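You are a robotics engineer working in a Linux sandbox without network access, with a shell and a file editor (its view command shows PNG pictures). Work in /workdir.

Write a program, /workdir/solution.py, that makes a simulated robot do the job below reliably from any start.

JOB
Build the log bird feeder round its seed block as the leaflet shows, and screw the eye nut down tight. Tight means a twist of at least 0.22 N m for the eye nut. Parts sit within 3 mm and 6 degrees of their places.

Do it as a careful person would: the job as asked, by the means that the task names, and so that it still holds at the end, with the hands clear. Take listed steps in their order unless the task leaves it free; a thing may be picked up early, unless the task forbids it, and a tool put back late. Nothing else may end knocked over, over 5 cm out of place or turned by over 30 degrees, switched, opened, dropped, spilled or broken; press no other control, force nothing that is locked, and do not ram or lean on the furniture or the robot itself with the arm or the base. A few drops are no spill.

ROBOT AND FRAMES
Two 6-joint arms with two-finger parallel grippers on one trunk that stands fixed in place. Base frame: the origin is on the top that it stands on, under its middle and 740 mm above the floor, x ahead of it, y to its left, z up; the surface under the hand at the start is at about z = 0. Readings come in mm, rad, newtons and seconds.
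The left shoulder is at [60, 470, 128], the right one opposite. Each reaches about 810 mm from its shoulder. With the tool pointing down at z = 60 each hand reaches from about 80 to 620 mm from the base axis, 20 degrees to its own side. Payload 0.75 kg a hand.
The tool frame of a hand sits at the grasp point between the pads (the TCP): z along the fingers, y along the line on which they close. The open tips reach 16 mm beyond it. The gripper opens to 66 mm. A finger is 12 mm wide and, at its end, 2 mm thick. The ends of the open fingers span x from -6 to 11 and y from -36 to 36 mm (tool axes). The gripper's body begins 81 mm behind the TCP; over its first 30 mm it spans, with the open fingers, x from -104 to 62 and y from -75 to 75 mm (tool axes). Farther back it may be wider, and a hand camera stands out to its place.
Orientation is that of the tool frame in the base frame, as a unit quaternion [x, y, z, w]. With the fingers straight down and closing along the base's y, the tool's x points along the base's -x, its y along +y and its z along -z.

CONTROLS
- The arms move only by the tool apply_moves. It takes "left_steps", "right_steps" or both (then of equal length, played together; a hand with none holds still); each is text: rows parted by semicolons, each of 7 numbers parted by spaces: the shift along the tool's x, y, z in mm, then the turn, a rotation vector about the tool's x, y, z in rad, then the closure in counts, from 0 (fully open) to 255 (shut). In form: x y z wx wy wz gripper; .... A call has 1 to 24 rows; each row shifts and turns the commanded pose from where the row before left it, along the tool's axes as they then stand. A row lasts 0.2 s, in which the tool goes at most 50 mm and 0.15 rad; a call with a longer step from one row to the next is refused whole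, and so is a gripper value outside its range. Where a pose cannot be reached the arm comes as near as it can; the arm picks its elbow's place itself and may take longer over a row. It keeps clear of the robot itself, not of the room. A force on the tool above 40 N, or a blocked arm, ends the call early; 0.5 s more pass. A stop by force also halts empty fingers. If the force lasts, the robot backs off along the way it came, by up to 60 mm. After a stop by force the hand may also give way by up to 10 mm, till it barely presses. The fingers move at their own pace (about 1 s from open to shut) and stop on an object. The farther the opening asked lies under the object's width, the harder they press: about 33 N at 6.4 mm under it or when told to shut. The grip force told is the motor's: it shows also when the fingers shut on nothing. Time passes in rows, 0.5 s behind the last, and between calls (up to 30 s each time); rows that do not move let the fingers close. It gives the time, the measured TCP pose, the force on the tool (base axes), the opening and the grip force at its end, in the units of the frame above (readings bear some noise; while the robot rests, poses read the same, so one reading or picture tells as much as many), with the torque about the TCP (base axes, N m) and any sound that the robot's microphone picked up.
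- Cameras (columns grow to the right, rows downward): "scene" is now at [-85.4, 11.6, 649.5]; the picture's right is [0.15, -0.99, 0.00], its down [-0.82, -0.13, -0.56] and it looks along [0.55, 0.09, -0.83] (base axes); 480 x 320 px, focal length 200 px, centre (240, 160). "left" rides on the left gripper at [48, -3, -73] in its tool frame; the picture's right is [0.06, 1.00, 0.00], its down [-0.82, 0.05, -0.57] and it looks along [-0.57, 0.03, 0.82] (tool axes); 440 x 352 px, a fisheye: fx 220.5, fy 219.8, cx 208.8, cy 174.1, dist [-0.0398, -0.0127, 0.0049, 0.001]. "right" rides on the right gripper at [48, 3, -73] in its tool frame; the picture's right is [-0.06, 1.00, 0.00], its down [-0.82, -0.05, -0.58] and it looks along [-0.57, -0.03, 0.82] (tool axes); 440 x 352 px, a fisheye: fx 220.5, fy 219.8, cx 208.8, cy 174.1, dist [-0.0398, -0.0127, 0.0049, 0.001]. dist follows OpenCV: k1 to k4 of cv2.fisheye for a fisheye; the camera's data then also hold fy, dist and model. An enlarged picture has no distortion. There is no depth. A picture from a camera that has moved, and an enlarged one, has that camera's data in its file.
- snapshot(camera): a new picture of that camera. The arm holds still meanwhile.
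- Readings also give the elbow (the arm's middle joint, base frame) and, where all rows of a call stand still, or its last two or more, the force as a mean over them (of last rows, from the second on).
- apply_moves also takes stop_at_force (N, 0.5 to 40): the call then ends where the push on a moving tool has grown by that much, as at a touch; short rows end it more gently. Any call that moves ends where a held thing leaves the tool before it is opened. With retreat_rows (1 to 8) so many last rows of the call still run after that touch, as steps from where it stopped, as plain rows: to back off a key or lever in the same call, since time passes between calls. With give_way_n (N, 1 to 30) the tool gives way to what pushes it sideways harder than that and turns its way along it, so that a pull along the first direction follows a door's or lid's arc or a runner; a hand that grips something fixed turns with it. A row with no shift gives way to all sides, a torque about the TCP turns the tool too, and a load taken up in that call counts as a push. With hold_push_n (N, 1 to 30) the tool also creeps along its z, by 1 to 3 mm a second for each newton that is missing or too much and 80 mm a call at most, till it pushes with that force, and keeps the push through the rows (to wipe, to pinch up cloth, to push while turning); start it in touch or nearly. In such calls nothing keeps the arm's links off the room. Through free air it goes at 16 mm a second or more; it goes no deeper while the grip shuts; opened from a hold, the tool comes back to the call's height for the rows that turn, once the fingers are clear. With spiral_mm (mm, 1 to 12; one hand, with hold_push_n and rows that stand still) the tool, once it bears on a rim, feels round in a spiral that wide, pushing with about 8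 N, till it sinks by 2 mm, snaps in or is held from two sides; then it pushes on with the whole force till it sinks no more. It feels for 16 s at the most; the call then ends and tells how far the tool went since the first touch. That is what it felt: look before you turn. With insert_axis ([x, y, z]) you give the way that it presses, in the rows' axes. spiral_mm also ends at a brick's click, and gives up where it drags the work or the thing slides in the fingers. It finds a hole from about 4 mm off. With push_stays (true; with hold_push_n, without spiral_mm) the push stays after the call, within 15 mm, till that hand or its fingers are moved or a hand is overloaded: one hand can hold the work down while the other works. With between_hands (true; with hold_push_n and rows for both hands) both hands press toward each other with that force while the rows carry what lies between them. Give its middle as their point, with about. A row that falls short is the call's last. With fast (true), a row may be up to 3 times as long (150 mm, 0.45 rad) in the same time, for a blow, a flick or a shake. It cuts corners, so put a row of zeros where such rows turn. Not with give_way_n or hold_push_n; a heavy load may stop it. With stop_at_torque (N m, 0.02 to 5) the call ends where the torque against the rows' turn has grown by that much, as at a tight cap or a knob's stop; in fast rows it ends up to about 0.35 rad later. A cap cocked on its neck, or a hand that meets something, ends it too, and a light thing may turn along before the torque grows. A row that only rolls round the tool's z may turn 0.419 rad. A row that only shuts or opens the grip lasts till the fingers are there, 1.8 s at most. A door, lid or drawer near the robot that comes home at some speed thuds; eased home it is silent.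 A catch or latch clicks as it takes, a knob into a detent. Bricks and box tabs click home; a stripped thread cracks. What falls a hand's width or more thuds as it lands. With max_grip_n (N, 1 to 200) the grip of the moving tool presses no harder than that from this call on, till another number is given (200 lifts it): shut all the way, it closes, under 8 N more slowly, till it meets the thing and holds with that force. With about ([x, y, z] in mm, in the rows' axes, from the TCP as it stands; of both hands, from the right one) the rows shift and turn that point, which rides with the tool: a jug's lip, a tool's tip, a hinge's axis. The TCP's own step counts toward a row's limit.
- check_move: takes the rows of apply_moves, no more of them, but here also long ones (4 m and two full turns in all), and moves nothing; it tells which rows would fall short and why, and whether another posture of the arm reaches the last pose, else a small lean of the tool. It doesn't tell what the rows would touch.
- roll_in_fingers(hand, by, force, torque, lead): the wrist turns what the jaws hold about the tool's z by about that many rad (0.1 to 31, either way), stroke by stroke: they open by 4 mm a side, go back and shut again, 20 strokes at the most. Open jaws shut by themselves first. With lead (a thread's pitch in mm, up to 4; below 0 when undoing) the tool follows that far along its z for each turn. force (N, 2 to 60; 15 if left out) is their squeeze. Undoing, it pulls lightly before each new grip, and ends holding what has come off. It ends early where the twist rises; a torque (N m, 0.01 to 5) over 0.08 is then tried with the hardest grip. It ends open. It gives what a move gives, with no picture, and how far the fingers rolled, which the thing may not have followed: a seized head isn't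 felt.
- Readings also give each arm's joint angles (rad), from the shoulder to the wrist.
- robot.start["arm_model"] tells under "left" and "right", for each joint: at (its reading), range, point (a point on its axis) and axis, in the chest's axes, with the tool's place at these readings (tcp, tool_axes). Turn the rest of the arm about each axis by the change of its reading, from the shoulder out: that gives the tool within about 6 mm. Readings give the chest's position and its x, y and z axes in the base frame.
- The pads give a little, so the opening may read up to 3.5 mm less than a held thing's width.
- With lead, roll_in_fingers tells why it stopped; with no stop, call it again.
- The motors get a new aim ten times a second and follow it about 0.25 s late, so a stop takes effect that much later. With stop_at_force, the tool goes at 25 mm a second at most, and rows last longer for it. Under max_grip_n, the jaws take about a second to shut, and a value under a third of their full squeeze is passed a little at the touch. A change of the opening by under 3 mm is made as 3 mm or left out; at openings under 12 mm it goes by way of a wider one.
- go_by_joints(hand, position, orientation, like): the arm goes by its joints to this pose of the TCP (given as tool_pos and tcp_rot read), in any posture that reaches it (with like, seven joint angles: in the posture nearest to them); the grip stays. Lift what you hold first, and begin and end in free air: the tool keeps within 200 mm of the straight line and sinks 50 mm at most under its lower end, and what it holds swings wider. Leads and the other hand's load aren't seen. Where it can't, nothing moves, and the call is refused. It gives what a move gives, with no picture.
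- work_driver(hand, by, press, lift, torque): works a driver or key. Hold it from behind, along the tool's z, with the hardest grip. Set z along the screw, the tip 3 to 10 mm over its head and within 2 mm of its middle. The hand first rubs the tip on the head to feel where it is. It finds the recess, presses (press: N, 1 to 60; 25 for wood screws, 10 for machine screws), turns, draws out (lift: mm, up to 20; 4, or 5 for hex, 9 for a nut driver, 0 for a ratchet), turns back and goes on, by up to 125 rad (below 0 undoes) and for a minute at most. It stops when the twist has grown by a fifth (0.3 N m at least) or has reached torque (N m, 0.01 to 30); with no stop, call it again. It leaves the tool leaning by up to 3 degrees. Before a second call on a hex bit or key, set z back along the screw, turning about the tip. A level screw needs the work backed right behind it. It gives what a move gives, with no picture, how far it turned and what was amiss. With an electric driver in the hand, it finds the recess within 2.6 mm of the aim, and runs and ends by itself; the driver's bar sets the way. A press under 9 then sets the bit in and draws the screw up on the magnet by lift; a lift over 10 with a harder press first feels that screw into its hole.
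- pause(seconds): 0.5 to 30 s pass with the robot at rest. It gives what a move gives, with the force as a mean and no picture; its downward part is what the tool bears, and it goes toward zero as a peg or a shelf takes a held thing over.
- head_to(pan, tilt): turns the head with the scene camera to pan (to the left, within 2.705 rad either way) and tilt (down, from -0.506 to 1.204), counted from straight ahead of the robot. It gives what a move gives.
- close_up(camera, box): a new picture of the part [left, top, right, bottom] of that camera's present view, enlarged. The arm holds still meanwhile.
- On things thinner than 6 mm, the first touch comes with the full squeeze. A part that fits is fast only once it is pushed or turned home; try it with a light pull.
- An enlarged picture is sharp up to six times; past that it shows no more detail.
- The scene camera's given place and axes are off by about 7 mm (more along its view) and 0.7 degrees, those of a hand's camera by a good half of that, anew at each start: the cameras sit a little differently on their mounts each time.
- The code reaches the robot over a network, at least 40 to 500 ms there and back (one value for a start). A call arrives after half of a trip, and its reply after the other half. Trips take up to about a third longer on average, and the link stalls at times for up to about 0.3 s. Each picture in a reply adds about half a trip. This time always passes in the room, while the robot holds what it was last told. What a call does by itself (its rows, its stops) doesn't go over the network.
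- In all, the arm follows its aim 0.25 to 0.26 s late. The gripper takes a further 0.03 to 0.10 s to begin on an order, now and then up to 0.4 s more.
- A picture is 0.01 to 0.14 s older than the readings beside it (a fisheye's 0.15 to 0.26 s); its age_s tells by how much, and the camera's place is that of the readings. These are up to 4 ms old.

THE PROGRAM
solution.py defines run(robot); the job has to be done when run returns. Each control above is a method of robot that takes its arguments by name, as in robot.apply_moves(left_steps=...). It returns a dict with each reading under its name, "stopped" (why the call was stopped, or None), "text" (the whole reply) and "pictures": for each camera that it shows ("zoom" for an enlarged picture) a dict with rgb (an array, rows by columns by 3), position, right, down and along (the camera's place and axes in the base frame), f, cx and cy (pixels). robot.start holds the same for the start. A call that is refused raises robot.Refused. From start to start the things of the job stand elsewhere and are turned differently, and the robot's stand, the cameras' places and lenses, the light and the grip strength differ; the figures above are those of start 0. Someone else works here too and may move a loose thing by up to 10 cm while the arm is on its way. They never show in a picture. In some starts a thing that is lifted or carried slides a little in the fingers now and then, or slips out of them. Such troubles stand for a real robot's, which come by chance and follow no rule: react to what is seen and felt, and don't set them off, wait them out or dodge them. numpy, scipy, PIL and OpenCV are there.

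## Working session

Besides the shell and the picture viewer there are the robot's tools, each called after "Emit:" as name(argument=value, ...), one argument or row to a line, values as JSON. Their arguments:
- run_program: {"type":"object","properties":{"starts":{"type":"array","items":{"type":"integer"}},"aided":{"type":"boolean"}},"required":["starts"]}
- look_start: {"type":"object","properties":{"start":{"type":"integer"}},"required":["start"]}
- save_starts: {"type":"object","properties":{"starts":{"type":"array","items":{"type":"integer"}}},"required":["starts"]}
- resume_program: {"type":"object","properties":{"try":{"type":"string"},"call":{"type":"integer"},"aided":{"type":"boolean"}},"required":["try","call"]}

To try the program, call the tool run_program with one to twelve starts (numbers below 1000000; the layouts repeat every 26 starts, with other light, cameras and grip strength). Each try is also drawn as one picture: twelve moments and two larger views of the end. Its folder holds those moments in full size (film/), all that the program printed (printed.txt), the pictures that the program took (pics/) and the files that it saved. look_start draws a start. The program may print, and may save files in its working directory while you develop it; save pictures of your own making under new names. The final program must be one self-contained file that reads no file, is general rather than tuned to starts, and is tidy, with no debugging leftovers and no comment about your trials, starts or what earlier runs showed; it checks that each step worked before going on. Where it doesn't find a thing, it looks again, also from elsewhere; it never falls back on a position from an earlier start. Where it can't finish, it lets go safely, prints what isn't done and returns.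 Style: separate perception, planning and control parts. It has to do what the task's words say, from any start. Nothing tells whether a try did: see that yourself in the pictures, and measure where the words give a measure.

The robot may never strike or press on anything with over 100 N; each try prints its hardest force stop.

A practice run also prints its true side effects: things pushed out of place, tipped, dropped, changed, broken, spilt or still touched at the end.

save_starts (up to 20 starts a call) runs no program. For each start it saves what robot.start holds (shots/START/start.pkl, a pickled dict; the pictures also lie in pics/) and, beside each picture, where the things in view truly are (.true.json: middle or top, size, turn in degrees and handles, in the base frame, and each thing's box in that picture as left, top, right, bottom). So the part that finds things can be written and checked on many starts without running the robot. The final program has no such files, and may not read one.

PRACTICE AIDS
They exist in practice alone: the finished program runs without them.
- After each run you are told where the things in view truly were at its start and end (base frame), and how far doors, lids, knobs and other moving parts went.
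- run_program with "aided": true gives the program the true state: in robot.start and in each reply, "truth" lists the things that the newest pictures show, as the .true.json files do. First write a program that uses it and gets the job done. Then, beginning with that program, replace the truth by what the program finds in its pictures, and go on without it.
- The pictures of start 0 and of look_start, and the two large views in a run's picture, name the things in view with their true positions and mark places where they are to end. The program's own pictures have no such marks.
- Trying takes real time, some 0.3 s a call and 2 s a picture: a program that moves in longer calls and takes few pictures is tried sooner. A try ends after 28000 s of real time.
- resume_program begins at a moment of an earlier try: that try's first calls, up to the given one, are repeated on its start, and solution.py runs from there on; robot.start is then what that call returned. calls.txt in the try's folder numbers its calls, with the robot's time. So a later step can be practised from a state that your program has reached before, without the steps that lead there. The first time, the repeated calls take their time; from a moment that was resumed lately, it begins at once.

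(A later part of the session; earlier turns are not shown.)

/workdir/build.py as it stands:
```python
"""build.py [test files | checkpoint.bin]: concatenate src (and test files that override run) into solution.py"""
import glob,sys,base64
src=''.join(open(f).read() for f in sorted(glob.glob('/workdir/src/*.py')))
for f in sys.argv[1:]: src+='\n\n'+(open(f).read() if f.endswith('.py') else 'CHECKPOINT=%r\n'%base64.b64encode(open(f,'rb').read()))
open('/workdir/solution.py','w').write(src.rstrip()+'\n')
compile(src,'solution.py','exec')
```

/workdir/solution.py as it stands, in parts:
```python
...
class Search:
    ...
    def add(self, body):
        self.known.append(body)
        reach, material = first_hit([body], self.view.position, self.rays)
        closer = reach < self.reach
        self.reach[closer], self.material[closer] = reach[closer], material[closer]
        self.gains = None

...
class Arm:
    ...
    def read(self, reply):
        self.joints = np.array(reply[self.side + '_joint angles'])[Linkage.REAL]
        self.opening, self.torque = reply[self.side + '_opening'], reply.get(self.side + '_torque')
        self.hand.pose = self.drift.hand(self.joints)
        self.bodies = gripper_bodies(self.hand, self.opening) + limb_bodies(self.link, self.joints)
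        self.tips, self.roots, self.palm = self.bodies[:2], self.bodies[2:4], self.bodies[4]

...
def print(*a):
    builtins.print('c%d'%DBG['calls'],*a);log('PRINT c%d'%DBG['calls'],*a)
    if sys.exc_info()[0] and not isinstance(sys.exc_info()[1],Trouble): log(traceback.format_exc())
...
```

```bash
cd /workdir && cat src/h_control.py; cat mockall.sh; cat exp/dbg.py | head -120
```

```text
# ======================================================================================
# Control: the arms
# ======================================================================================

SHUT = 255


class Trouble(Exception):
    """A step has not worked out."""


class Refusal(Trouble):
    """The robot has refused a call, and has not moved."""


class Slip(Trouble):
    """The held part has left the fingers of an arm."""

    def __init__(self, arm):
        super().__init__(f'a part has slipped from the {arm.side} hand')
        self.arm = arm


class Drift:
    """Where the hand truly is for given joint readings, as learnt from looks.

    The state is an offset for each joint, a shift and a turn of the arm's foot, and a twist
    of the hand that holds only near the posture of the last look. It is lost till it has been
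    learnt from an overview, and again when looks fail one after another.
    """

    NEAR = np.diag([1.5] * 3 + [0.006] * 3) ** 2

    def __init__(self, plain):
        self.plain, self.link = plain, copy.copy(plain)
        self.forget()

    def forget(self):
        self.link.zero, self.link.shoulder, self.link.lean = self.plain.zero, self.plain.shoulder, self.plain.lean
        self.state, self.last, self.misses = np.zeros(18), np.zeros(6), 2
        self.covariance = np.diag([0.03] * 6 + [7.0] * 3 + [0.012] * 3 + [0.0] * 6) ** 2
        self.covariance[12:, 12:] = self.NEAR

    @property
    def lost(self):
        return self.misses > 1

    def _kept(self, joints):
        return np.exp(-np.linalg.norm((joints - self.last) * (2, 2, 2, 1, 1, 0.5)) ** 2)

    def hand(self, joints):
        return nudge(self.link.tool(joints), self._kept(joints) * self.state[12:])

    def posture(self, hand):
        near = self._kept(self.link.postures(hand)[0]) * self.state[12:]
        return self.link.postures(nudge(hand, -near))[0]

    def _foresee(self, joints):
        """The hand's twist for each of the state's numbers, and the state's covariance, in this posture."""
        foot = np.eye(6)
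        foot[:3, 3:] = np.cross(np.eye(3), self.link.tool(joints)[:3, 3] - self.link.shoulder).T
        keep = np.concatenate([np.ones(12), np.full(6, min(self._kept(joints), 0.95))])
        covariance = self.covariance * np.outer(keep, keep)
        covariance[12:, 12:] += (1 - keep[-1] ** 2) * self.NEAR
        return np.hstack([self.link.jacobian(joints), foot, np.eye(6)]), covariance

    def doubt(self, joints):
        """The covariance of the hand's pose."""
        basis, covariance = self._foresee(joints)
        return basis @ covariance @ basis.T

    def learn(self, joints, hand, doubt):
        """Take in a look that has put the hand at this pose, and has left this doubt."""
        basis, covariance = self._foresee(joints)
        before = basis @ covariance @ basis.T
        gain = covariance @ basis.T @ np.linalg.inv(before)
        error = offset(hand, self.hand(joints))
        self.state[12:] *= self._kept(joints)
        self.state += gain @ error
        self.covariance, self.last, self.misses = covariance - gain @ (before - doubt) @ gain.T, joints, 0
        self.link.zero = self.state[:6].copy()
        self.link.shoulder, self.link.lean = self.plain.shoulder + self.state[6:9], rotation(self.state[9:12])
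        self.state[12:] = offset(hand, self.link.tool(joints))


class Play:
    """How far each joint's command must lead it: by its sag, and by its friction in the way that it goes."""

    SCATTER = np.array([1.6, 2.2, 2.8, 3.3, 3.0, 3.3]) / 1000
    LEAST_MOVE = np.array([0.9, 0.9, 1.0, 2.4, 1.8, 3.5]) / 1000

    def __init__(self):
        self.state = np.array([[0, -12, -2, 0, -3, 0], [2.5, 14, 6, 2.5, 2.5, 3]]).T / 1000
        self.covariance = np.array([np.diag([0.012, 0.4 * friction]) ** 2 for friction in self.state[:, 1]])
        self.way = np.zeros(6)

    @property
    def sag(self):
        return self.state[:, 0]

    def loosen(self, change):
        """Allow for a change of the load that the joints bear."""
        self.covariance[:, 0, 0] += (change * np.array([0.15, 1, 1, 0.8, 0.6, 0.4])) ** 2

    def commands(self, start, postures):
        """Commands for these postures. A joint that need not move is left in the middle of its play."""
        self.way, commands = np.zeros(6), []
        for posture in postures:
            moves = np.abs(posture - start) > self.LEAST_MOVE
            self.way, start = np.where(moves, np.sign(posture - start), self.way), np.where(moves, posture, start)
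            commands.append(start + self.sag + self.way * self.state[:, 1])
        return np.array(commands)

    def learn(self, start, goal, end):
        """Take in where the joints have come to rest after a move through free air."""
        self.loosen(0.0007 + 0.012 * min(np.abs(goal - start).max(), 1.0))
        error = goal - end + 0.002 * self.way * (np.abs(end - start) < 0.0005)
        for k in np.flatnonzero((self.way != 0) | (np.abs(error) > 0.005)):
            basis = np.array([1, self.way[k] or -np.sign(error[k])])
            spread = self.covariance[k] @ basis
            gain = spread / (basis @ spread + self.SCATTER[k] ** 2)
            self.state[k] += gain * (error[k] + (self.way[k] - basis[1]) * self.state[k, 1])
            self.covariance[k] += np.diag([0, 0.0002 ** 2]) - np.outer(gain, spread)


class TwistGauge:
    """Tells the twist on a turned nut from the joints' friction, which shows in the same reading.

    The friction is what was read on earlier strokes, with the hand at about the same heading.
    """

    def __init__(self):
        self.headings, self.readings = [], []

    def twist(self, hand, torque):
        now = heading(hand[:3, 2])
        near = [reading for at, reading in zip(self.headings, self.readings) if abs(wrapped(at - now)) < 15]
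        self.headings.append(now)
        self.readings.append(torque[2])
        return torque[2] - (np.median(near) if len(near) > 2 else 0.4)


class Arm:
    """One arm: the bodies that stand for it, and its moves. Poses are true ones, not readings."""

    def __init__(self, rig, side):
        self.rig, self.side = rig, side
        start = rig.robot.start
        self.plain = Linkage(start['arm_model'][side], start['chest position'])
        self.drift = Drift(self.plain)
        self.link = self.drift.link
        self.hand = Body(np.eye(4))
        self.held, self.width, self.closure = None, 0.0, 0
        self.play = Play()
        self.read(start)
        self.aim, self.aim_known, self.weight = self.plain.tool(self.joints), False, 0.0
        reading = pose(start[side + '_tool_pos'], Rotation.from_quat(start[side + '_tcp_rot']).as_matrix())
        self.camera = Camera(inverse(reading) @ given_pose(start['pictures'][side]), self.hand)

    def read(self, reply):
        self.joints = np.array(reply[self.side + '_joint angles'])[Linkage.REAL]
        self.opening, self.torque = reply[self.side + '_opening'], reply.get(self.side + '_torque')
        self.hand.pose = self.drift.hand(self.joints)
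        self.bodies = gripper_bodies(self.hand, self.opening) + limb_bodies(self.link, self.joints)
        self.tips, self.roots, self.palm = self.bodies[:2], self.bodies[2:4], self.bodies[4]

    def load(self):
        """The dots of what the hand holds, in its own frame; or None."""
        return self.held and carry(self.held.local, self.held.kind.dots)

    def bodies_at(self, hand, opening):
        return gripper_bodies(Body(hand), opening) + limb_bodies(self.link, self.drift.posture(hand))

    def _rows(self, aims):
        """Rows that take the commanded pose through these poses, split where a step is too long."""
        rows = []
        for aim in aims:
            distance, angle = apart(aim, self.aim)
            count = int(max(distance / 48, angle / 8.3)) + 1
            start, twist = self.aim, offset(aim, self.aim)
            for k in range(1, count + 1):
                target = nudge(start, twist * k / count)
                step, self.aim = inverse(self.aim) @ target, target
                rows.append(' '.join(f'{value:.5f}' for value in [*step[:3, 3], *rotvec(step)]) + f' {self.closure}')
        return rows

    def send(self, aims, **options):
        """Play the rows for these commanded poses."""
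        rows = self._rows(aims)
        for first in range(0, len(rows), 24):
            self._heed(self.rig.call('apply_moves', **{self.side + '_steps': ';'.join(rows[first:first + 24])}, **options))

    def lose_aim(self):
        self.aim, self.aim_known, self.weight = self.plain.tool(self.joints + self.play.sag), False, 0.0

    def renew_aim(self, aim=None):
        """In free air, make the commanded pose known again: where the hand is, or at a new aim."""
        aim = self.plain.tool(self.joints + self.play.sag) if aim is None else aim
        like = np.zeros(7)
        like[Linkage.REAL] = self.plain.postures(aim)[0]
        reply = self.rig.call('go_by_joints', hand=self.side, position=aim[:3, 3].tolist(),
                              orientation=Rotation.from_matrix(aim[:3, :3]).as_quat().tolist(), like=like.tolist())
        self.aim, self.aim_known = aim, True
        self._heed(reply)

    def _heed(self, reply):
        """Raise the trouble, if any, that the reply to a move tells of."""
        stopped = reply['stopped'] or ''
        if stopped:
            self.lose_aim()
        if self.held and ('left the tool' in stopped or self.opening < self.width - 5.5):
            raise Slip(self)
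        if stopped:
            raise Trouble(f'the {self.side} arm was stopped: {stopped}')

    def _paced(self, postures, pace):
        """Postures for the rows of a move along these, at up to pace mm a row, gentle at both ends."""
        places = carry(self.plain.tool(postures), [(0, 0, 0), (0, 0, -200), (150, 0, 0)])
        steps = np.maximum(np.linalg.norm(np.diff(places, axis=0), axis=2).max(axis=1),
                           200 * np.abs(np.diff(postures, axis=0)).max(axis=1))
        along = np.concatenate([[0], np.cumsum(steps + 1e-6)])
        count = int(along[-1] / pace + min(along[-1] / 8, 2.5)) + 1
        speeds = np.minimum(np.minimum(np.arange(count), np.arange(count)[::-1]) + 1, 3)
        at = along[-1] * np.cumsum(speeds) / speeds.sum()
        return np.column_stack([np.interp(at, along, column) for column in postures.T])

    def follow(self, postures, pace=30.0, free=True):
        """Move through these postures. In free air, learn from where the joints come to rest."""
        start, goal = self.joints, postures[-1]
        commands = self.play.commands(start, self._paced(np.vstack([start, postures]), pace))
        aims = shift(z=-self.weight) @ self.plain.tool(commands)
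        self.send([*aims, aims[-1]])
        if free and np.abs(goal - self.joints).max() > 0.07:
            self.lose_aim()
            raise Trouble(f'the {self.side} arm has fallen short')
        if free:
            self.play.learn(start, goal, self.joints)

    def trace(self, poses, pace=15.0, free=True):
        """Move the hand through these poses."""
        postures = np.array([self.drift.posture(p) for p in poses])
        if jumps([self.joints, *postures]):
            raise Trouble(f'the {self.side} wrist is at the end of its range')
        if self.link.postures(np.array(poses))[1].max() > 606:
            raise Trouble(f'the {self.side} arm does not reach so far')
        self.follow(postures, pace, free)

    def glide(self, goal, pace=15.0, within=None, free=True):
        """Move the hand straight to a pose, and then correct it till it is within so many mm."""
        self.trace(line(self.hand.pose, goal)[1:], pace, free)
        if within:
            self.settle(goal, within)

    def settle(self, goal, within, marks=((0, 0, 0), (0, 0, -40), (0, 40, 0))):
        """Correct the hand till some points of it are within so many mm across, and twice that in height."""
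        for attempt in range(10):
            error = (carry(goal, marks) - carry(self.hand.pose, marks)) * (1, 1, 0.5)
            if np.linalg.norm(error, axis=1).max() < within * (1 + attempt / 10):
                return
            self.trace([goal])

    def travel(self, goal, space, pace=None):
        """Take the hand to a pose by a free path."""
        if not self.aim_known:
            with contextlib.suppress(Refusal):
                self.renew_aim()
        corners = Path(self.link, self.joints, self.drift.posture(goal), self.opening, space, self.load()).find()
        if corners is None:
            raise Trouble(f'no free path for the {self.side} arm')
        self.follow(np.vstack([np.linspace(a, b, 20)[1:] for a, b in zip(corners, corners[1:])]), pace or (25.0 if self.held else 35.0))

    def dip(self, depth):
        """Lower the hand by the shoulder alone. The other joints are held by their friction, and so add no scatter."""
        step = np.eye(6)[1] * depth / -self.link.jacobian(self.joints)[2, 1]
        self.follow((self.joints + step)[None], pace=3.0, free=False)

    def swerve(self, place):
        """How far a place that rides on the hand goes sideways for each mm of a dip."""
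        twist = self.link.jacobian(self.joints)[:, 1]
        way = twist[:3] + np.cross(twist[3:], place - self.hand.position)
        return way * (1, 1, 0) / -way[2]

    def bear_down(self, weight):
        """Aim so many mm below the hand's way from now on: each mm presses with about 0.4 N."""
        change, self.weight = weight - self.weight, weight
        if change:
            self.send([shift(z=-change * share) @ self.aim for share in (0.5, 1.0)])

    def spread(self, opening):
        """Set the fingers so far apart."""
        self.closure = int(round(SHUT * (1 - np.clip(opening / FULL_OPENING, 0, 1))))
        self.send([self.aim] * 2)

    def let_go(self, room):
        """Open the fingers so much wider than the held part, and return that part."""
        part, self.held = self.held, None
        self.spread(self.width + room)
        return part

    def squeeze(self, force):
        self.closure = SHUT
        self.send([self.aim] * 3, max_grip_n=force)


class Rig:
    """The robot with its two arms, whose bodies follow every reply."""

    def __init__(self, robot):
        self.robot = robot
        self.arms = [Arm(self, 'left'), Arm(self, 'right')]

    def call(self, control, **arguments):
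        try:
            reply = getattr(self.robot, control)(**arguments)
        except self.robot.Refused as refusal:
            raise Refusal(f'{control} was refused: {refusal}') from refusal
        for arm in self.arms:
            if arm.side + '_joint angles' in reply:
                arm.read(reply)
        return reply

    def other(self, arm):
        return self.arms[arm is self.arms[0]]

    def bodies(self):
        return [body for arm in self.arms for body in arm.bodies]


export OMP_NUM_THREADS=1 OPENBLAS_NUM_THREADS=1; cd /workdir
(timeout 570 python3 mock.py $(seq 0 2 25) > /tmp/mA.txt 2>&1 & timeout 570 python3 mock.py $(seq 1 2 25) > /tmp/mB.txt 2>&1; wait); cat /tmp/mA.txt /tmp/mB.txt | sort -n
import pickle,time,traceback,io,zlib,base64,sys,builtins
np.set_printoptions(precision=1,suppress=True,linewidth=250)
DBG=dict(rec='',n=0,calls=0,t=0,t0=time.time(),truth={},job=None,floor=None)
def log(*a):
    with open('log.txt','a') as f: builtins.print(*a,file=f)
def print(*a):
    builtins.print('c%d'%DBG['calls'],*a);log('PRINT c%d'%DBG['calls'],*a)
    if sys.exc_info()[0] and not isinstance(sys.exc_info()[1],Trouble): log(traceback.format_exc())
def P6(p): return np.r_[p[:3,3],Rotation.from_matrix(p[:3,:3]).as_euler('ZYX',degrees=True)]
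def D6(a,b): return offset(a,b)*[1,1,1,57.3,57.3,57.3]
def overlay(view,bodies,blockers=(),S=2):
    im=cv2.resize(view.rgb[:,:,::-1].clip(0,255).astype(np.uint8),None,fx=S,fy=S,interpolation=cv2.INTER_CUBIC)
    tr=Trace(view,list(bodies),[*bodies,*[b for b in blockers if b not in bodies]])
    if len(tr.local):
        tr.scan(3);e,m=tr.match(tr.points(),1.2)
        for p,a,s,mm in zip(tr.pixels,tr.across,tr.span,m):
            t=a[::-1]*(1,-1)*s*0.25
            cv2.line(im,tuple((((p-t+.5)*S-.5)*16).astype(int)),tuple((((p+t+.5)*S-.5)*16).astype(int)),(255,255,0) if mm>0.4 else (255,0,255),1,cv2.LINE_AA,4)
    return im
TNAME={'floor':'feeder floor','log':'notched log','gable':'gable','seed block':'seed block','roof':'feeder roof','collar':'copper collar','eye nut':'eye nut'}
def true_of(part):
    """my error against the truth, both relative to the floor"""
    w=DBG['job'].world;f=DBG['floor']
    if f is None or part.kind.name not in TNAME: return ''
    yaw=heading(w.floor.pose[:3,0]);ty=yaw+wrapped(f['yaw']-yaw,90)
    into=w.floor.pose@inverse(shift(*f['centre'][:2])@turn(Z,ty))
    T=[(np.linalg.norm(carry(into,t['centre'])-part.middle),k,t) for k,t in enumerate(DBG['truth']) if t['name']==TNAME[part.kind.name]]
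    if not T: return 'T none'
    t=min(T)[2];my=heading(part.pose[:3,0])+(90 if part.kind is ROOF else 0)
    return 'Terr %s yaw %.0f tilt %.0f/%s'%(part.middle-carry(into,t['centre']),wrapped(my-yaw-t['yaw']+ty,180),tilt_of(part.pose[:3,2]),t.get('tilt'))
def wrap(cls,name,before=None,after=None):
    old=getattr(cls,name)
    def new(self,*a,**k):
        if before: before(self,*a,**k)
        r=old(self,*a,**k)
        if after: after(r,self,*a,**k)
        return r
    setattr(cls,name,new)
_look=Eyes.look
def look(self,arm,target=None,**k):
    DBG['n']+=1;n=DBG['n'];_run=Fit.run;last=[]
    open('look_%03d.bin'%n,'wb').write(freeze(DBG['job'],(arm,target,k)))
    def run(f,s):
        _run(f,s)
        if not last:
            seen=list(dict.fromkeys(p for _,B,_ in f.sights for p in B));f.txt='share %.2f/%d'%f.support(*seen)
            f.txt+=''.join(' %.2f/%d'%f.support(p) for p in (target,arm.held) if p in seen)
            f.views=[(v,B,bl) for v,B,bl in f.sights if B]
        last.append(f);return f
    Fit.run=run;before=arm.drift.hand(arm.joints);held=arm.held and arm.held.local;fl=self.world.floor.pose;tp=target and target.pose;DBG['rec']=''
    try: return _look(self,arm,target,**k)
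    finally:
        Fit.run=_run;f=last[0] if last else None
        for i,(v,B,bl) in enumerate(f.views if f else ()):
            cv2.imwrite(f'L{n:03d}_{i}.jpg',overlay(v,B+(arm.tips if v.parent is arm.camera else []),bl,1.5),[cv2.IMWRITE_JPEG_QUALITY,85])
        log(f"  L{n} c{DBG['calls']} {arm.side[0]}",f and f.txt,'hand',D6(arm.hand.pose,before),*(['held',D6(arm.held.local,held)] if held is not None else []),
            *(['tgt',D6(target.pose,tp)] if target else []),'fl',D6(self.world.floor.pose,fl)[[0,1,5]],true_of(target or arm.held) if target or arm.held else '',DBG['rec'])
Eyes.look=look
_slide=best_slide
def best_slide(view,bodies,*a):
    r=_slide(view,bodies,*a);DBG['rec']=DBG.get('rec','')+' slide %.2f'%r[1]+(str(D6(r[0],bodies[0].pose)) if r[1]>0.05 else '');return r
_bestfit=best_fit
def best_fit(s,part,starts,*b):
    p=part.pose;r=_bestfit(s,part,starts,*b);DBG['rec']+=' BEST %s %.2f'%(D6(part.pose,p),r[0]);return r
_call=Rig.call
def call(self,c,**k):
    r=_call(self,c,**k);DBG['calls']+=1;DBG['t']=r.get('t',DBG['t']);DBG['last']=r
    if r.get('pictures') and 'truth' in r and (c=='snapshot' or not DBG['truth']): DBG['truth']=r['truth']
    for t in r.get('truth',()) if c in('snapshot','close_up') else ():
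        if t['name']=='feeder floor': DBG['floor']=t
    with open('replies.pkl','ab') as f: pickle.dump((DBG['calls'],c,k,{a:b for a,b in r.items() if a!='pictures' and (a!='truth' or c in('snapshot','close_up'))}),f)
    if r['stopped'] or any(w in r['text'].lower() for w in ('sound','short','thud','click','crack')): log('  !!',DBG['calls'],c,r['stopped'],'|',' / '.join(l for l in r['text'].split('\n') if not l.startswith(('left','right','t:','chest','head p','stopped','truth')))[:300])
    return r
Rig.call=call
wrap(Arm,'squeeze',after=lambda r,s,f:log('  grip',s.side,s.opening,DBG['last'][s.side+'_finger_force']))
def show(w):
    log(' | '.join(p.kind.name[-4:]+'?'*(not p.sure)+str(P6(p.pose).round(0).astype(int).tolist()).replace(', ',',') for p in w.parts if p.parent is None))
_pano=Eyes._panorama
def pano(self): DBG['pano']=_pano(self);return DBG['pano']
Eyes._panorama=pano
def surveyed(r,s):
    show(s.world);v=DBG['pano'];cv2.imwrite('S%04d.jpg'%DBG['calls'],overlay(v,[p for p in s.world.parts],s.blockers(v),1),[cv2.IMWRITE_JPEG_QUALITY,85])
def presurvey(s): log('survey c',DBG['calls']);open('survey_%04d.bin'%DBG['calls'],'wb').write(freeze(DBG['job'],None))
wrap(Eyes,'first_survey',after=surveyed);wrap(Eyes,'survey',presurvey,surveyed)
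def preexplore(s,arm,kind,place): log('explore',kind.name,place,arm.side,P6(arm.hand.pose));open('explore_%04d.bin'%DBG['calls'],'wb').write(freeze(DBG['job'],(arm,kind,place)))
wrap(Eyes,'explore',preexplore,lambda r,s,arm,kind,place:log('  ->',[(P6(p.pose),p.sure) for p in s.world.loose(kind) if np.linalg.norm(p.middle-place)<100 or kind.count==1]))
wrap(Eyes,'judge',after=lambda r,s,arm,p:log('    judged',p.kind.name,p.sure,'%.2f %.2f'%r[:2],D6(r[2],p.local),true_seat(p)))
def true_seat(p): return 'SEAT '+true_of(p)
wrap(Hands,'take',lambda s,g:log('take',g.part.kind.name,'cost %.1f'%g.cost,g.arm.side,P6(g.part.pose),P6(g.part.pose@g.tool),'w',g.width))
wrap(Hands,'hand_over',lambda s,a,p,g:log('hand-over',P6(p),'cost %.1f'%g.cost,'w',g.width))
wrap(Hands,'put_down',lambda s,a,p:log('put down',P6(p)))
wrap(Hands,'perch',lambda s,c:log('perch',P6(c.pose)))
wrap(Hands,'watch',after=lambda r,s,*a:log('watch',r and P6(r.camera.pose)))
wrap(Hands,'sight_rod',after=lambda r,s,*a:log('  sighted',[(p.kind.name,P6(p.local)) for p in s.world.feeder() if p.kind in (ROOF,COLLAR)]))
_dip=Arm.dip
def dip(s,d):
    p=s.hand.position;_dip(s,d);log('    dip %.1f moved'%d,s.hand.position-p)
Arm.dip=dip
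wrap(Job,'make_room',lambda s,p:log('make room',p.kind.name))
wrap(Hands,'misfit',after=lambda r,s,*a:log('    misfit',sys._getframe(2).f_code.co_name,np.round(r,1).tolist()))
wrap(Job,'check',lambda s,p:log('check',p.kind.name))
TW=[]
wrap(TwistGauge,'twist',after=lambda r,*a:TW.append(round(float(r),2)))
def stroked(r,s,nut): log('stroke',TW,'z %.1f'%nut.local[2,3],'floor',P6(s.world.floor.pose)[[0,1,3]],[(t['centre'],t['yaw']) for t in DBG['truth'] if t['name'] in('eye nut','feeder floor')]);TW.clear()
wrap(Hands,'stroke',after=stroked)
def _names():
    d={}
    for k,v in list(globals().items()):
        if isinstance(v,(type,Kind,Shape)) and getattr(v,'__module__',__name__)==__name__: d[k]=v
        if isinstance(v,Kind): d[k+'.shape']=v.shape
    for s in (-1,1): d[f'TIPS{s}']=TIPS[s];d[f'ROOTS{s}']=ROOTS[s]
    return d
def freeze(J,extra):
    ids={id(v):k for k,v in _names().items()};ids[id(J.rig.robot)]='robot'
    for b in [*J.world.parts,*J.rig.bodies(),J.world.room]:
        if b and b.stamp is not None: ids[id(b.stamp)]='none'
    for a in ('rgb','smooth','colour'):
        if getattr(J.eyes.wide,a,None) is not None: ids[id(getattr(J.eyes.wide,a))]='none'
    class P(pickle.Pickler):
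        def persistent_id(s,o): return ids.get(id(o))
```

```bash
cd /workdir && (time bash mockall.sh) 2>&1 | tail -40
```

```text
0 Hlog*2 Hgab OK | cpu 28
1 Hlog Heye OK | cpu 25
2 Hlog*2 Heye OK | cpu 32
3 Hlog*2 OK | cpu 32
4 Hlog*2 OK | cpu 29
5 Hlog*2 Hgab OK | cpu 33
6 Hlog*2 OK | cpu 29
7 Hroo OK | cpu 29
8 Hlog*3 Heye OK | cpu 34
9 Hroo Heye OK | cpu 31
10 Hlog*2 OK | cpu 35
11 Hlog*3 OK | cpu 36
12 Hlog OK | cpu 28
13 Hlog*2 OK | cpu 30
14 Hlog*2 OK | cpu 30
15 Hroo Heye OK | cpu 29
16 Hlog*2 OK | cpu 35
17 Hlog*2 OK | cpu 33
18 Hlog*2 OK | cpu 28
19 Hroo OK | cpu 27
20 Hlog OK | cpu 27
21 Hlog*2 Hgab OK | cpu 32
22 Hlog*2 OK | cpu 31
23 Hlog*3 OK | cpu 31
24 Hlog*2 Heye OK | cpu 32
25 Hlog*2 OK | cpu 29

real	6m40.258s
user	12m22.529s
sys	0m29.350s
```

```bash
cd /workdir && python3 build.py && python3 - <<'E'
import ast,re,collections
src=open('solution.py').read()
t=ast.parse(src)
defs=[]
for n in ast.walk(t):
    if isinstance(n,(ast.FunctionDef,ast.ClassDef)): defs.append(n.name)
    if isinstance(n,ast.Import): defs+= [a.asname or a.name for a in n.names]
    if isinstance(n,ast.ImportFrom): defs+= [a.asname or a.name for a in n.names]
for n in t.body:
    if isinstance(n,ast.Assign):
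        for x in ast.walk(n.targets[0]):
            if isinstance(x,ast.Name): defs.append(x.id)
for c in ast.walk(t):
    if isinstance(c,ast.ClassDef):
        for n in c.body:
            if isinstance(n,ast.Assign):
                for x in ast.walk(n.targets[0]):
                    if isinstance(x,ast.Name): defs.append(x.id)
loads=collections.Counter()
stores=set()
for n in ast.walk(t):
    if isinstance(n,ast.Name) and isinstance(n.ctx,ast.Load): loads[n.id]+=1
    if isinstance(n,ast.Attribute):
        if isinstance(n.ctx,ast.Load): loads[n.attr]+=1
        else: stores.add(n.attr)
print('unused',[d for d in dict.fromkeys(defs) if not loads[d] and not d.startswith('__')])
print('attrs never read',[s for s in stores if not loads[s]])
# unused locals / args
for f in ast.walk(t):
    if isinstance(f,ast.FunctionDef):
        st={x.id for x in ast.walk(f) if isinstance(x,ast.Name) and isinstance(x.ctx,ast.Store)}|{a.arg for a in f.args.args}
        ld={x.id for x in ast.walk(f) if isinstance(x,ast.Name) and isinstance(x.ctx,ast.Load)}
        u=st-ld-{'_','self'}
        if u: print(f.name,u)
L=src.split('\n')
print(len(L),collections.Counter(min(len(l)//5*5,150) for l in L if len(l)>=115))
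E
awk 'length>120{c[FILENAME]++} END{for(f in c) print f,c[f]}' src/*.py
```

```text
unused ['tilt_of']
attrs never read []
_shorten {'backward'}
3063 Counter({120: 41, 115: 40, 125: 24, 130: 9, 135: 2})
src/f_kinematics.py 1
src/h_control.py 2
src/k_job.py 6
src/b_tkinds.py 4
src/g_planning.py 12
src/j_hands.py 7
src/i_looks.py 12
src/d_search.py 14
src/c_vision.py 10
```

```bash
cd /workdir && awk 'length>120{print FILENAME":"FNR": "$0}' src/*.py | sed 's#^src/##' | cut -c1-175; grep -n -A3 'def tilt_of' src/*.py; grep -n -A22 'def _shorten' src/g_planning.py
```

```text
b_tkinds.py:36:         self.rests = np.array([shift(z=-carry(rest, shape.corners)[:, 2].min()) @ rest for rest in rests] or [np.eye(4)])
b_tkinds.py:80:     from_above = [(shift(x=-2.5) @ grasp((0, 0, 5 * np.sin(pitch * DEG) - 3.5), pitch, flip, 0), 27.0, ((pitch - 30) / 20) ** 2)
b_tkinds.py:93:     by_boss = [(grasp((0, 0, 4.5), pitch, flip, depth, yaw=yaw), 18.0, 0.5 + (6 - depth) / 3 + (max(pitch - 85, 0) / 25) ** 2)
b_tkinds.py:110: COLLAR = Kind('collar', collar_shape(), 1, [UPRIGHT, turn(X, 180), turn(X, 108.4)], 4.0, spins(36), grasps=collar_grasps(),
c_vision.py:234:         return inner * np.where(self.inside == self.outside, outer, np.maximum(outer, 0.8 * other) * (0.6 + 0.4 * other))
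c_vision.py:254:         colour = np.mean([self.view.sample(self.view.smooth, line + t * along) for t in (-0.4, -0.13, 0.13, 0.4)], axis=0)
c_vision.py:271:         place = self.offsets[1:-1] + self.STEP * np.where(peak, (right - left) / (2 * (2 * mid - left - right) + 1e-9), 0)
c_vision.py:322:                 sign = np.array([b.rides_on(body) for b in trace.bodies], float)[trace.owner] - trace.view.rides_on(body)
c_vision.py:323:                 jacobian[:, 6 * k:6 * k + 6] = sign[:, None] * np.hstack([slope, np.cross(points - body.position, slope)])
c_vision.py:407:     """How well a view shows the notch at one end of a log that is rolled on by each of these angles; and how much that counts.
c_vision.py:416:     clear = first_hit([body for body in blockers if body is not log], view.position, rays)[0].reshape(along.shape) > 0.99
c_vision.py:417:     weights = (view.shows(pixels) & clear).all(axis=1) * np.minimum(np.linalg.norm(pixels[:, -1] - pixels[:, 0], axis=1) / 68, 1) ** 2
c_vision.py:432:     """Roll a log to where its notches show, if they show clearly, and by a margin better than where they are taken to be."""
c_vision.py:434:     scores, masses = zip(*(notch_scores(view, blockers, log, end, rolls) for view, _, blockers in sights for end in (-1, 1)))
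d_search.py:43:     """Level a part (but for the nut), and slide it along the line of sight till it rests on the grounds or on the table."""
d_search.py:90:         poses[:, :2, 3] += (np.column_stack(np.unravel_index(sums.argmax(axis=1), windows.shape[:2])) - self.PLAY) * self.CELL
d_search.py:146:         weight = np.maximum(np.sum(toward * (shape.skin_normals[few] @ np.swapaxes(poses[:, :3, :3], 1, 2)), axis=-1), 0)
d_search.py:183:         colour = cv2.GaussianBlur(self.view.rgb, (0, 0), max(0.5 * scale, 0.8))[self.pixels[:, 1], self.pixels[:, 0]] + 8
d_search.py:187:         ground = np.maximum(cv2.morphologyEx(redness, cv2.MORPH_OPEN, disc), np.percentile(on_tray, 30) if len(on_tray) else -1)
d_search.py:191:         plain, bare = (cv2.erode(np.isin(self.material, materials).astype(np.uint8).reshape(warmth.shape), np.ones((7, 7)))
d_search.py:193:         wooden = CHANCE[self.view.colour[self.pixels[:, 1], self.pixels[:, 0]]][:, [WOOD, SEED]].sum(axis=1).reshape(warmth.shape)
d_search.py:197:         """Poses in which the nut's silhouette covers the most steel round a spot: some at rest, some leaning; and that area."""
d_search.py:206:         lowered = [shift(*(frame[:3, 2] * (8 - carry(guess, NUT.dots)[:, 2].min()) / frame[2, 2])) @ guess for guess in guesses]
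d_search.py:210:         """The nut, which may lean in any way: at one of the largest spots of steel, in the turn whose edges suit best."""
d_search.py:219:         areas = cv2.GaussianBlur(steel(points) ** 2 * (view.position[2] - 20) / distance * (distance < 2 * view.focal[0]), (0, 0), 5)
d_search.py:229:                 on_tray = any(body.shape is PARTS_TRAY.shape and apart(body.pose, nut.pose)[0] < 190 for body in self.known)
d_search.py:302:         """Add and return the lacking parts of these kinds that the view shows; the bars are ever lower shares of outline.
d_search.py:307:         rounds = [(bar, [kind for kind in kinds if kind is not NUT]) for bar in bars] + [(bars[0], [NUT] * (NUT in kinds))]
f_kinematics.py:41:         axes = np.stack([waist[..., 2], waist[..., 1], waist[..., 1], fore[..., 2], fore[..., 1], hand[..., 2]], axis=-2)
g_planning.py:249:         return best_turns(arm.link, seat @ kind.seated, motions + turns[:2], tools, np.add(widths, 7), self.space, turns[2:])
g_planning.py:271:                 options.append(Grip(cost[k] + later[grasps[k]], arm, part, turns[k] @ kind.tools[grasps[k]], kind.widths[grasps[k]]))
g_planning.py:290:         part, cost, turns = min(((part, *self._takings(giver, part, grasps)) for part in parts), key=lambda row: row[1].min())
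g_planning.py:292:         meeting = self.meeting(giver, kind.tools[grasps[few]], kind.widths[grasps[few]], cost[few]) if len(few) else None
g_planning.py:305:         others, other_widths = (kind.alike[:, None] @ kind.tools).reshape(-1, 4, 4)[few], kind.widths[few % len(kind.tools)]
g_planning.py:312:                 if self._can_meet(giver, place @ tools[i], widths[i] + 8, taker, place @ others[j], other_widths[j] + 10):
g_planning.py:335:         return np.array([crowding((space.distance(carry(bench @ inverse(tool), dots)) - GRIPPER.margins[::3]).min(axis=1) / 1.5 - 2)
g_planning.py:372:         cost += ((np.arccos(unit(back)[:, 2]) / DEG - slant) / 20) ** 2 + 6 * (farther - 1) + random.uniform(0, 1, len(cost))
g_planning.py:400:     """Poses in which an arm can lay what it holds in one of these ways on a level top with room round it, the easiest first."""
g_planning.py:436:             total = cost + best_turns(arm.link, spot[None], motions, tools, openings, space)[0] + apart(spot, collar.pose)[0] / 100
g_planning.py:440:     return min((option for option in options if np.isfinite(option[0].cost)), key=lambda option: option[0].cost, default=None)
g_planning.py:444:     """The cost of each pose on some arcs (steps x arcs x 4 x 4). The joints are to move evenly, and the arm to stay bent."""
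h_control.py:191:             self._heed(self.rig.call('apply_moves', **{self.side + '_steps': ';'.join(rows[first:first + 24])}, **options))
h_control.py:270:         self.follow(np.vstack([np.linspace(a, b, 20)[1:] for a, b in zip(corners, corners[1:])]), pace or (25.0 if self.held else 35.0))
i_looks.py:53:         The first, rough fit is to pictures in which all that is dark has one shade, so that only the fingers' outline shows.
i_looks.py:61:             rough.append((View(dict(picture, rgb=np.where(dark, 45 / arm.camera.gains, picture['rgb'])), arm.camera), arm.tips, arm.roots))
i_looks.py:106:             if sum(carry(inverse(tray.pose), gable.position)[1] for gable in world.of(GABLE) if gable.pose[2, 2] > 0.9) > 0:
i_looks.py:110:             part.sure = part.pose[2, 2] > 0.9 and (part.kind is ROOF or abs(part.position[2] - RAIL_TOP - NOTCH_FLAT) < 1.2)
i_looks.py:127:         false = [part for part in found if weighed(fit.support(part)) < part.kind.bar - 0.1 or not on_table(world.table, part)]
i_looks.py:137:         fit = Fit([(view, [*parts, *feeder, *world.of(RACK, PARTS_TRAY)], self.blockers(view))], free).run((4.0, 2.0, 1.5))
i_looks.py:138:         gone = [part for part in parts if fit.support(part)[0] < part.kind.bar and fit.support(part)[1] > 0.8 * part.kind.size]
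i_looks.py:185:             askew = max(np.linalg.norm(error[:2]) / 2.7, abs(error[2]) / (2.5 + kind.drop), np.linalg.norm(error[3:]) / (5 * DEG))
i_looks.py:204:         """Fit the hand, what it holds, the feeder and the target to new pictures; tell what share of it, or of all, shows.
i_looks.py:221:         laid = [part for part in world.feeder() if part in seen and part is not target and part.kind in (SEED_BLOCK, LOG, GABLE)]
i_looks.py:272:             slips = [shift(x, y) @ turn(Z, angle) for x, y, angle in itertools.product((0, -4, 4), (0, -4, 4), (0, -12, 12))]
i_looks.py:273:             return best_fit(sights, part, frame @ slips @ inverse(frame) @ part.pose, self._belief(part), (12.0, 6.0, 3.0, 1.2))
j_hands.py:55:             if now > (6 if arm.held else 15) or then < min(now - 3, 0) or not np.isfinite(cost) or jumps([arm.joints, posture]):
j_hands.py:62:         for x, y, lean, toward in ((400, 300, -10, -30), (430, 260, 0, -55), (380, 330, -15, -10), (400, 300, -10, -30)):
j_hands.py:86:                 stops = [station @ shift(z=-back), shift(z=back / 2) @ station @ shift(z=-back / 2), shift(z=back) @ station]
j_hands.py:243:         """Bring the other hand's camera to where it sees the held part come down on its seat; return that arm or None."""
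j_hands.py:245:         seated = [self.hover(arm, seat @ turn(Z, -angle), 0) for angle in np.linspace(0, FIRST_TURN, 3 if is_nut else 1)]
j_hands.py:250:         plan = plan_view([helper], place, distance, space, busy, self.random, 62.0, is_nut * unit(place - arm.camera.position))
j_hands.py:260:         arm.glide(stations[np.argmax(np.isfinite(stance_costs(arm.link, stations[None], arm.opening, self.space(arm))))])
k_job.py:80:         if not self.holder() and any(np.linalg.norm((arm.hand.position - world.floor.position)[:2]) < 150 for arm in self.rig.arms):
k_job.py:92:         """Look at a part of the feeder from a few sides. If it lies askew it is laid again; if it has gone it is sought."""
k_job.py:99:         findings = sorted((each for each in findings if each.share >= min(part.kind.bar + 0.08, 0.4)), key=lambda each: each.askew)
k_job.py:166:         """Seat the held part, handing it over first where that helps; if it cannot be seated as it is held, lay it down."""
k_job.py:206:             print('Not done. Still to be put in place: ' + ', '.join(lacking) + '; then the eye nut has to be tightened.')
k_job.py:208:             print('The feeder is built and the eye nut is tight.' if self.done() else 'Not done: the eye nut is not tight.')
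src/a_geometry.py:95:def tilt_of(direction):
src/a_geometry.py-96-    """The angle in degrees between a direction and straight up."""
src/a_geometry.py-97-    return np.arccos(np.clip(unit(direction)[2], -1, 1)) / DEG
src/a_geometry.py-98-
180:    def _shorten(self, way):
181-        for backward in (False, True):
182-            way = [a + share * (b - a) for a, b in zip(way, way[1:]) for share in (0, 0.33, 0.67)] + [way[-1]]
183-            way, kept = way[::-1], [0]
184-            while kept[-1] < len(way) - 1:
185-                farther = (k for k in range(len(way) - 1, kept[-1] + 1, -1) if self.free(way[kept[-1]], way[k]))
186-                kept.append(next(farther, kept[-1] + 1))
187-            way = [way[k] for k in kept]
188-        return way
189-
190-
191-# ======================================================================================
192-# Planning: how each part gets to its seat
193-# ======================================================================================
194-
195-BACK_OFF = 40.0  # mm from which a hand comes in to a part
196-FIRST_TURN = 45  # degrees by which the nut has to be turned before it is let go
197-Grip = collections.namedtuple('Grip', 'cost arm part tool width')
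198-
199-
200-def cheapest(grips):
201-    return min((grip for grip in grips if np.isfinite(grip.cost)), key=lambda grip: grip.cost, default=None)
202-
```

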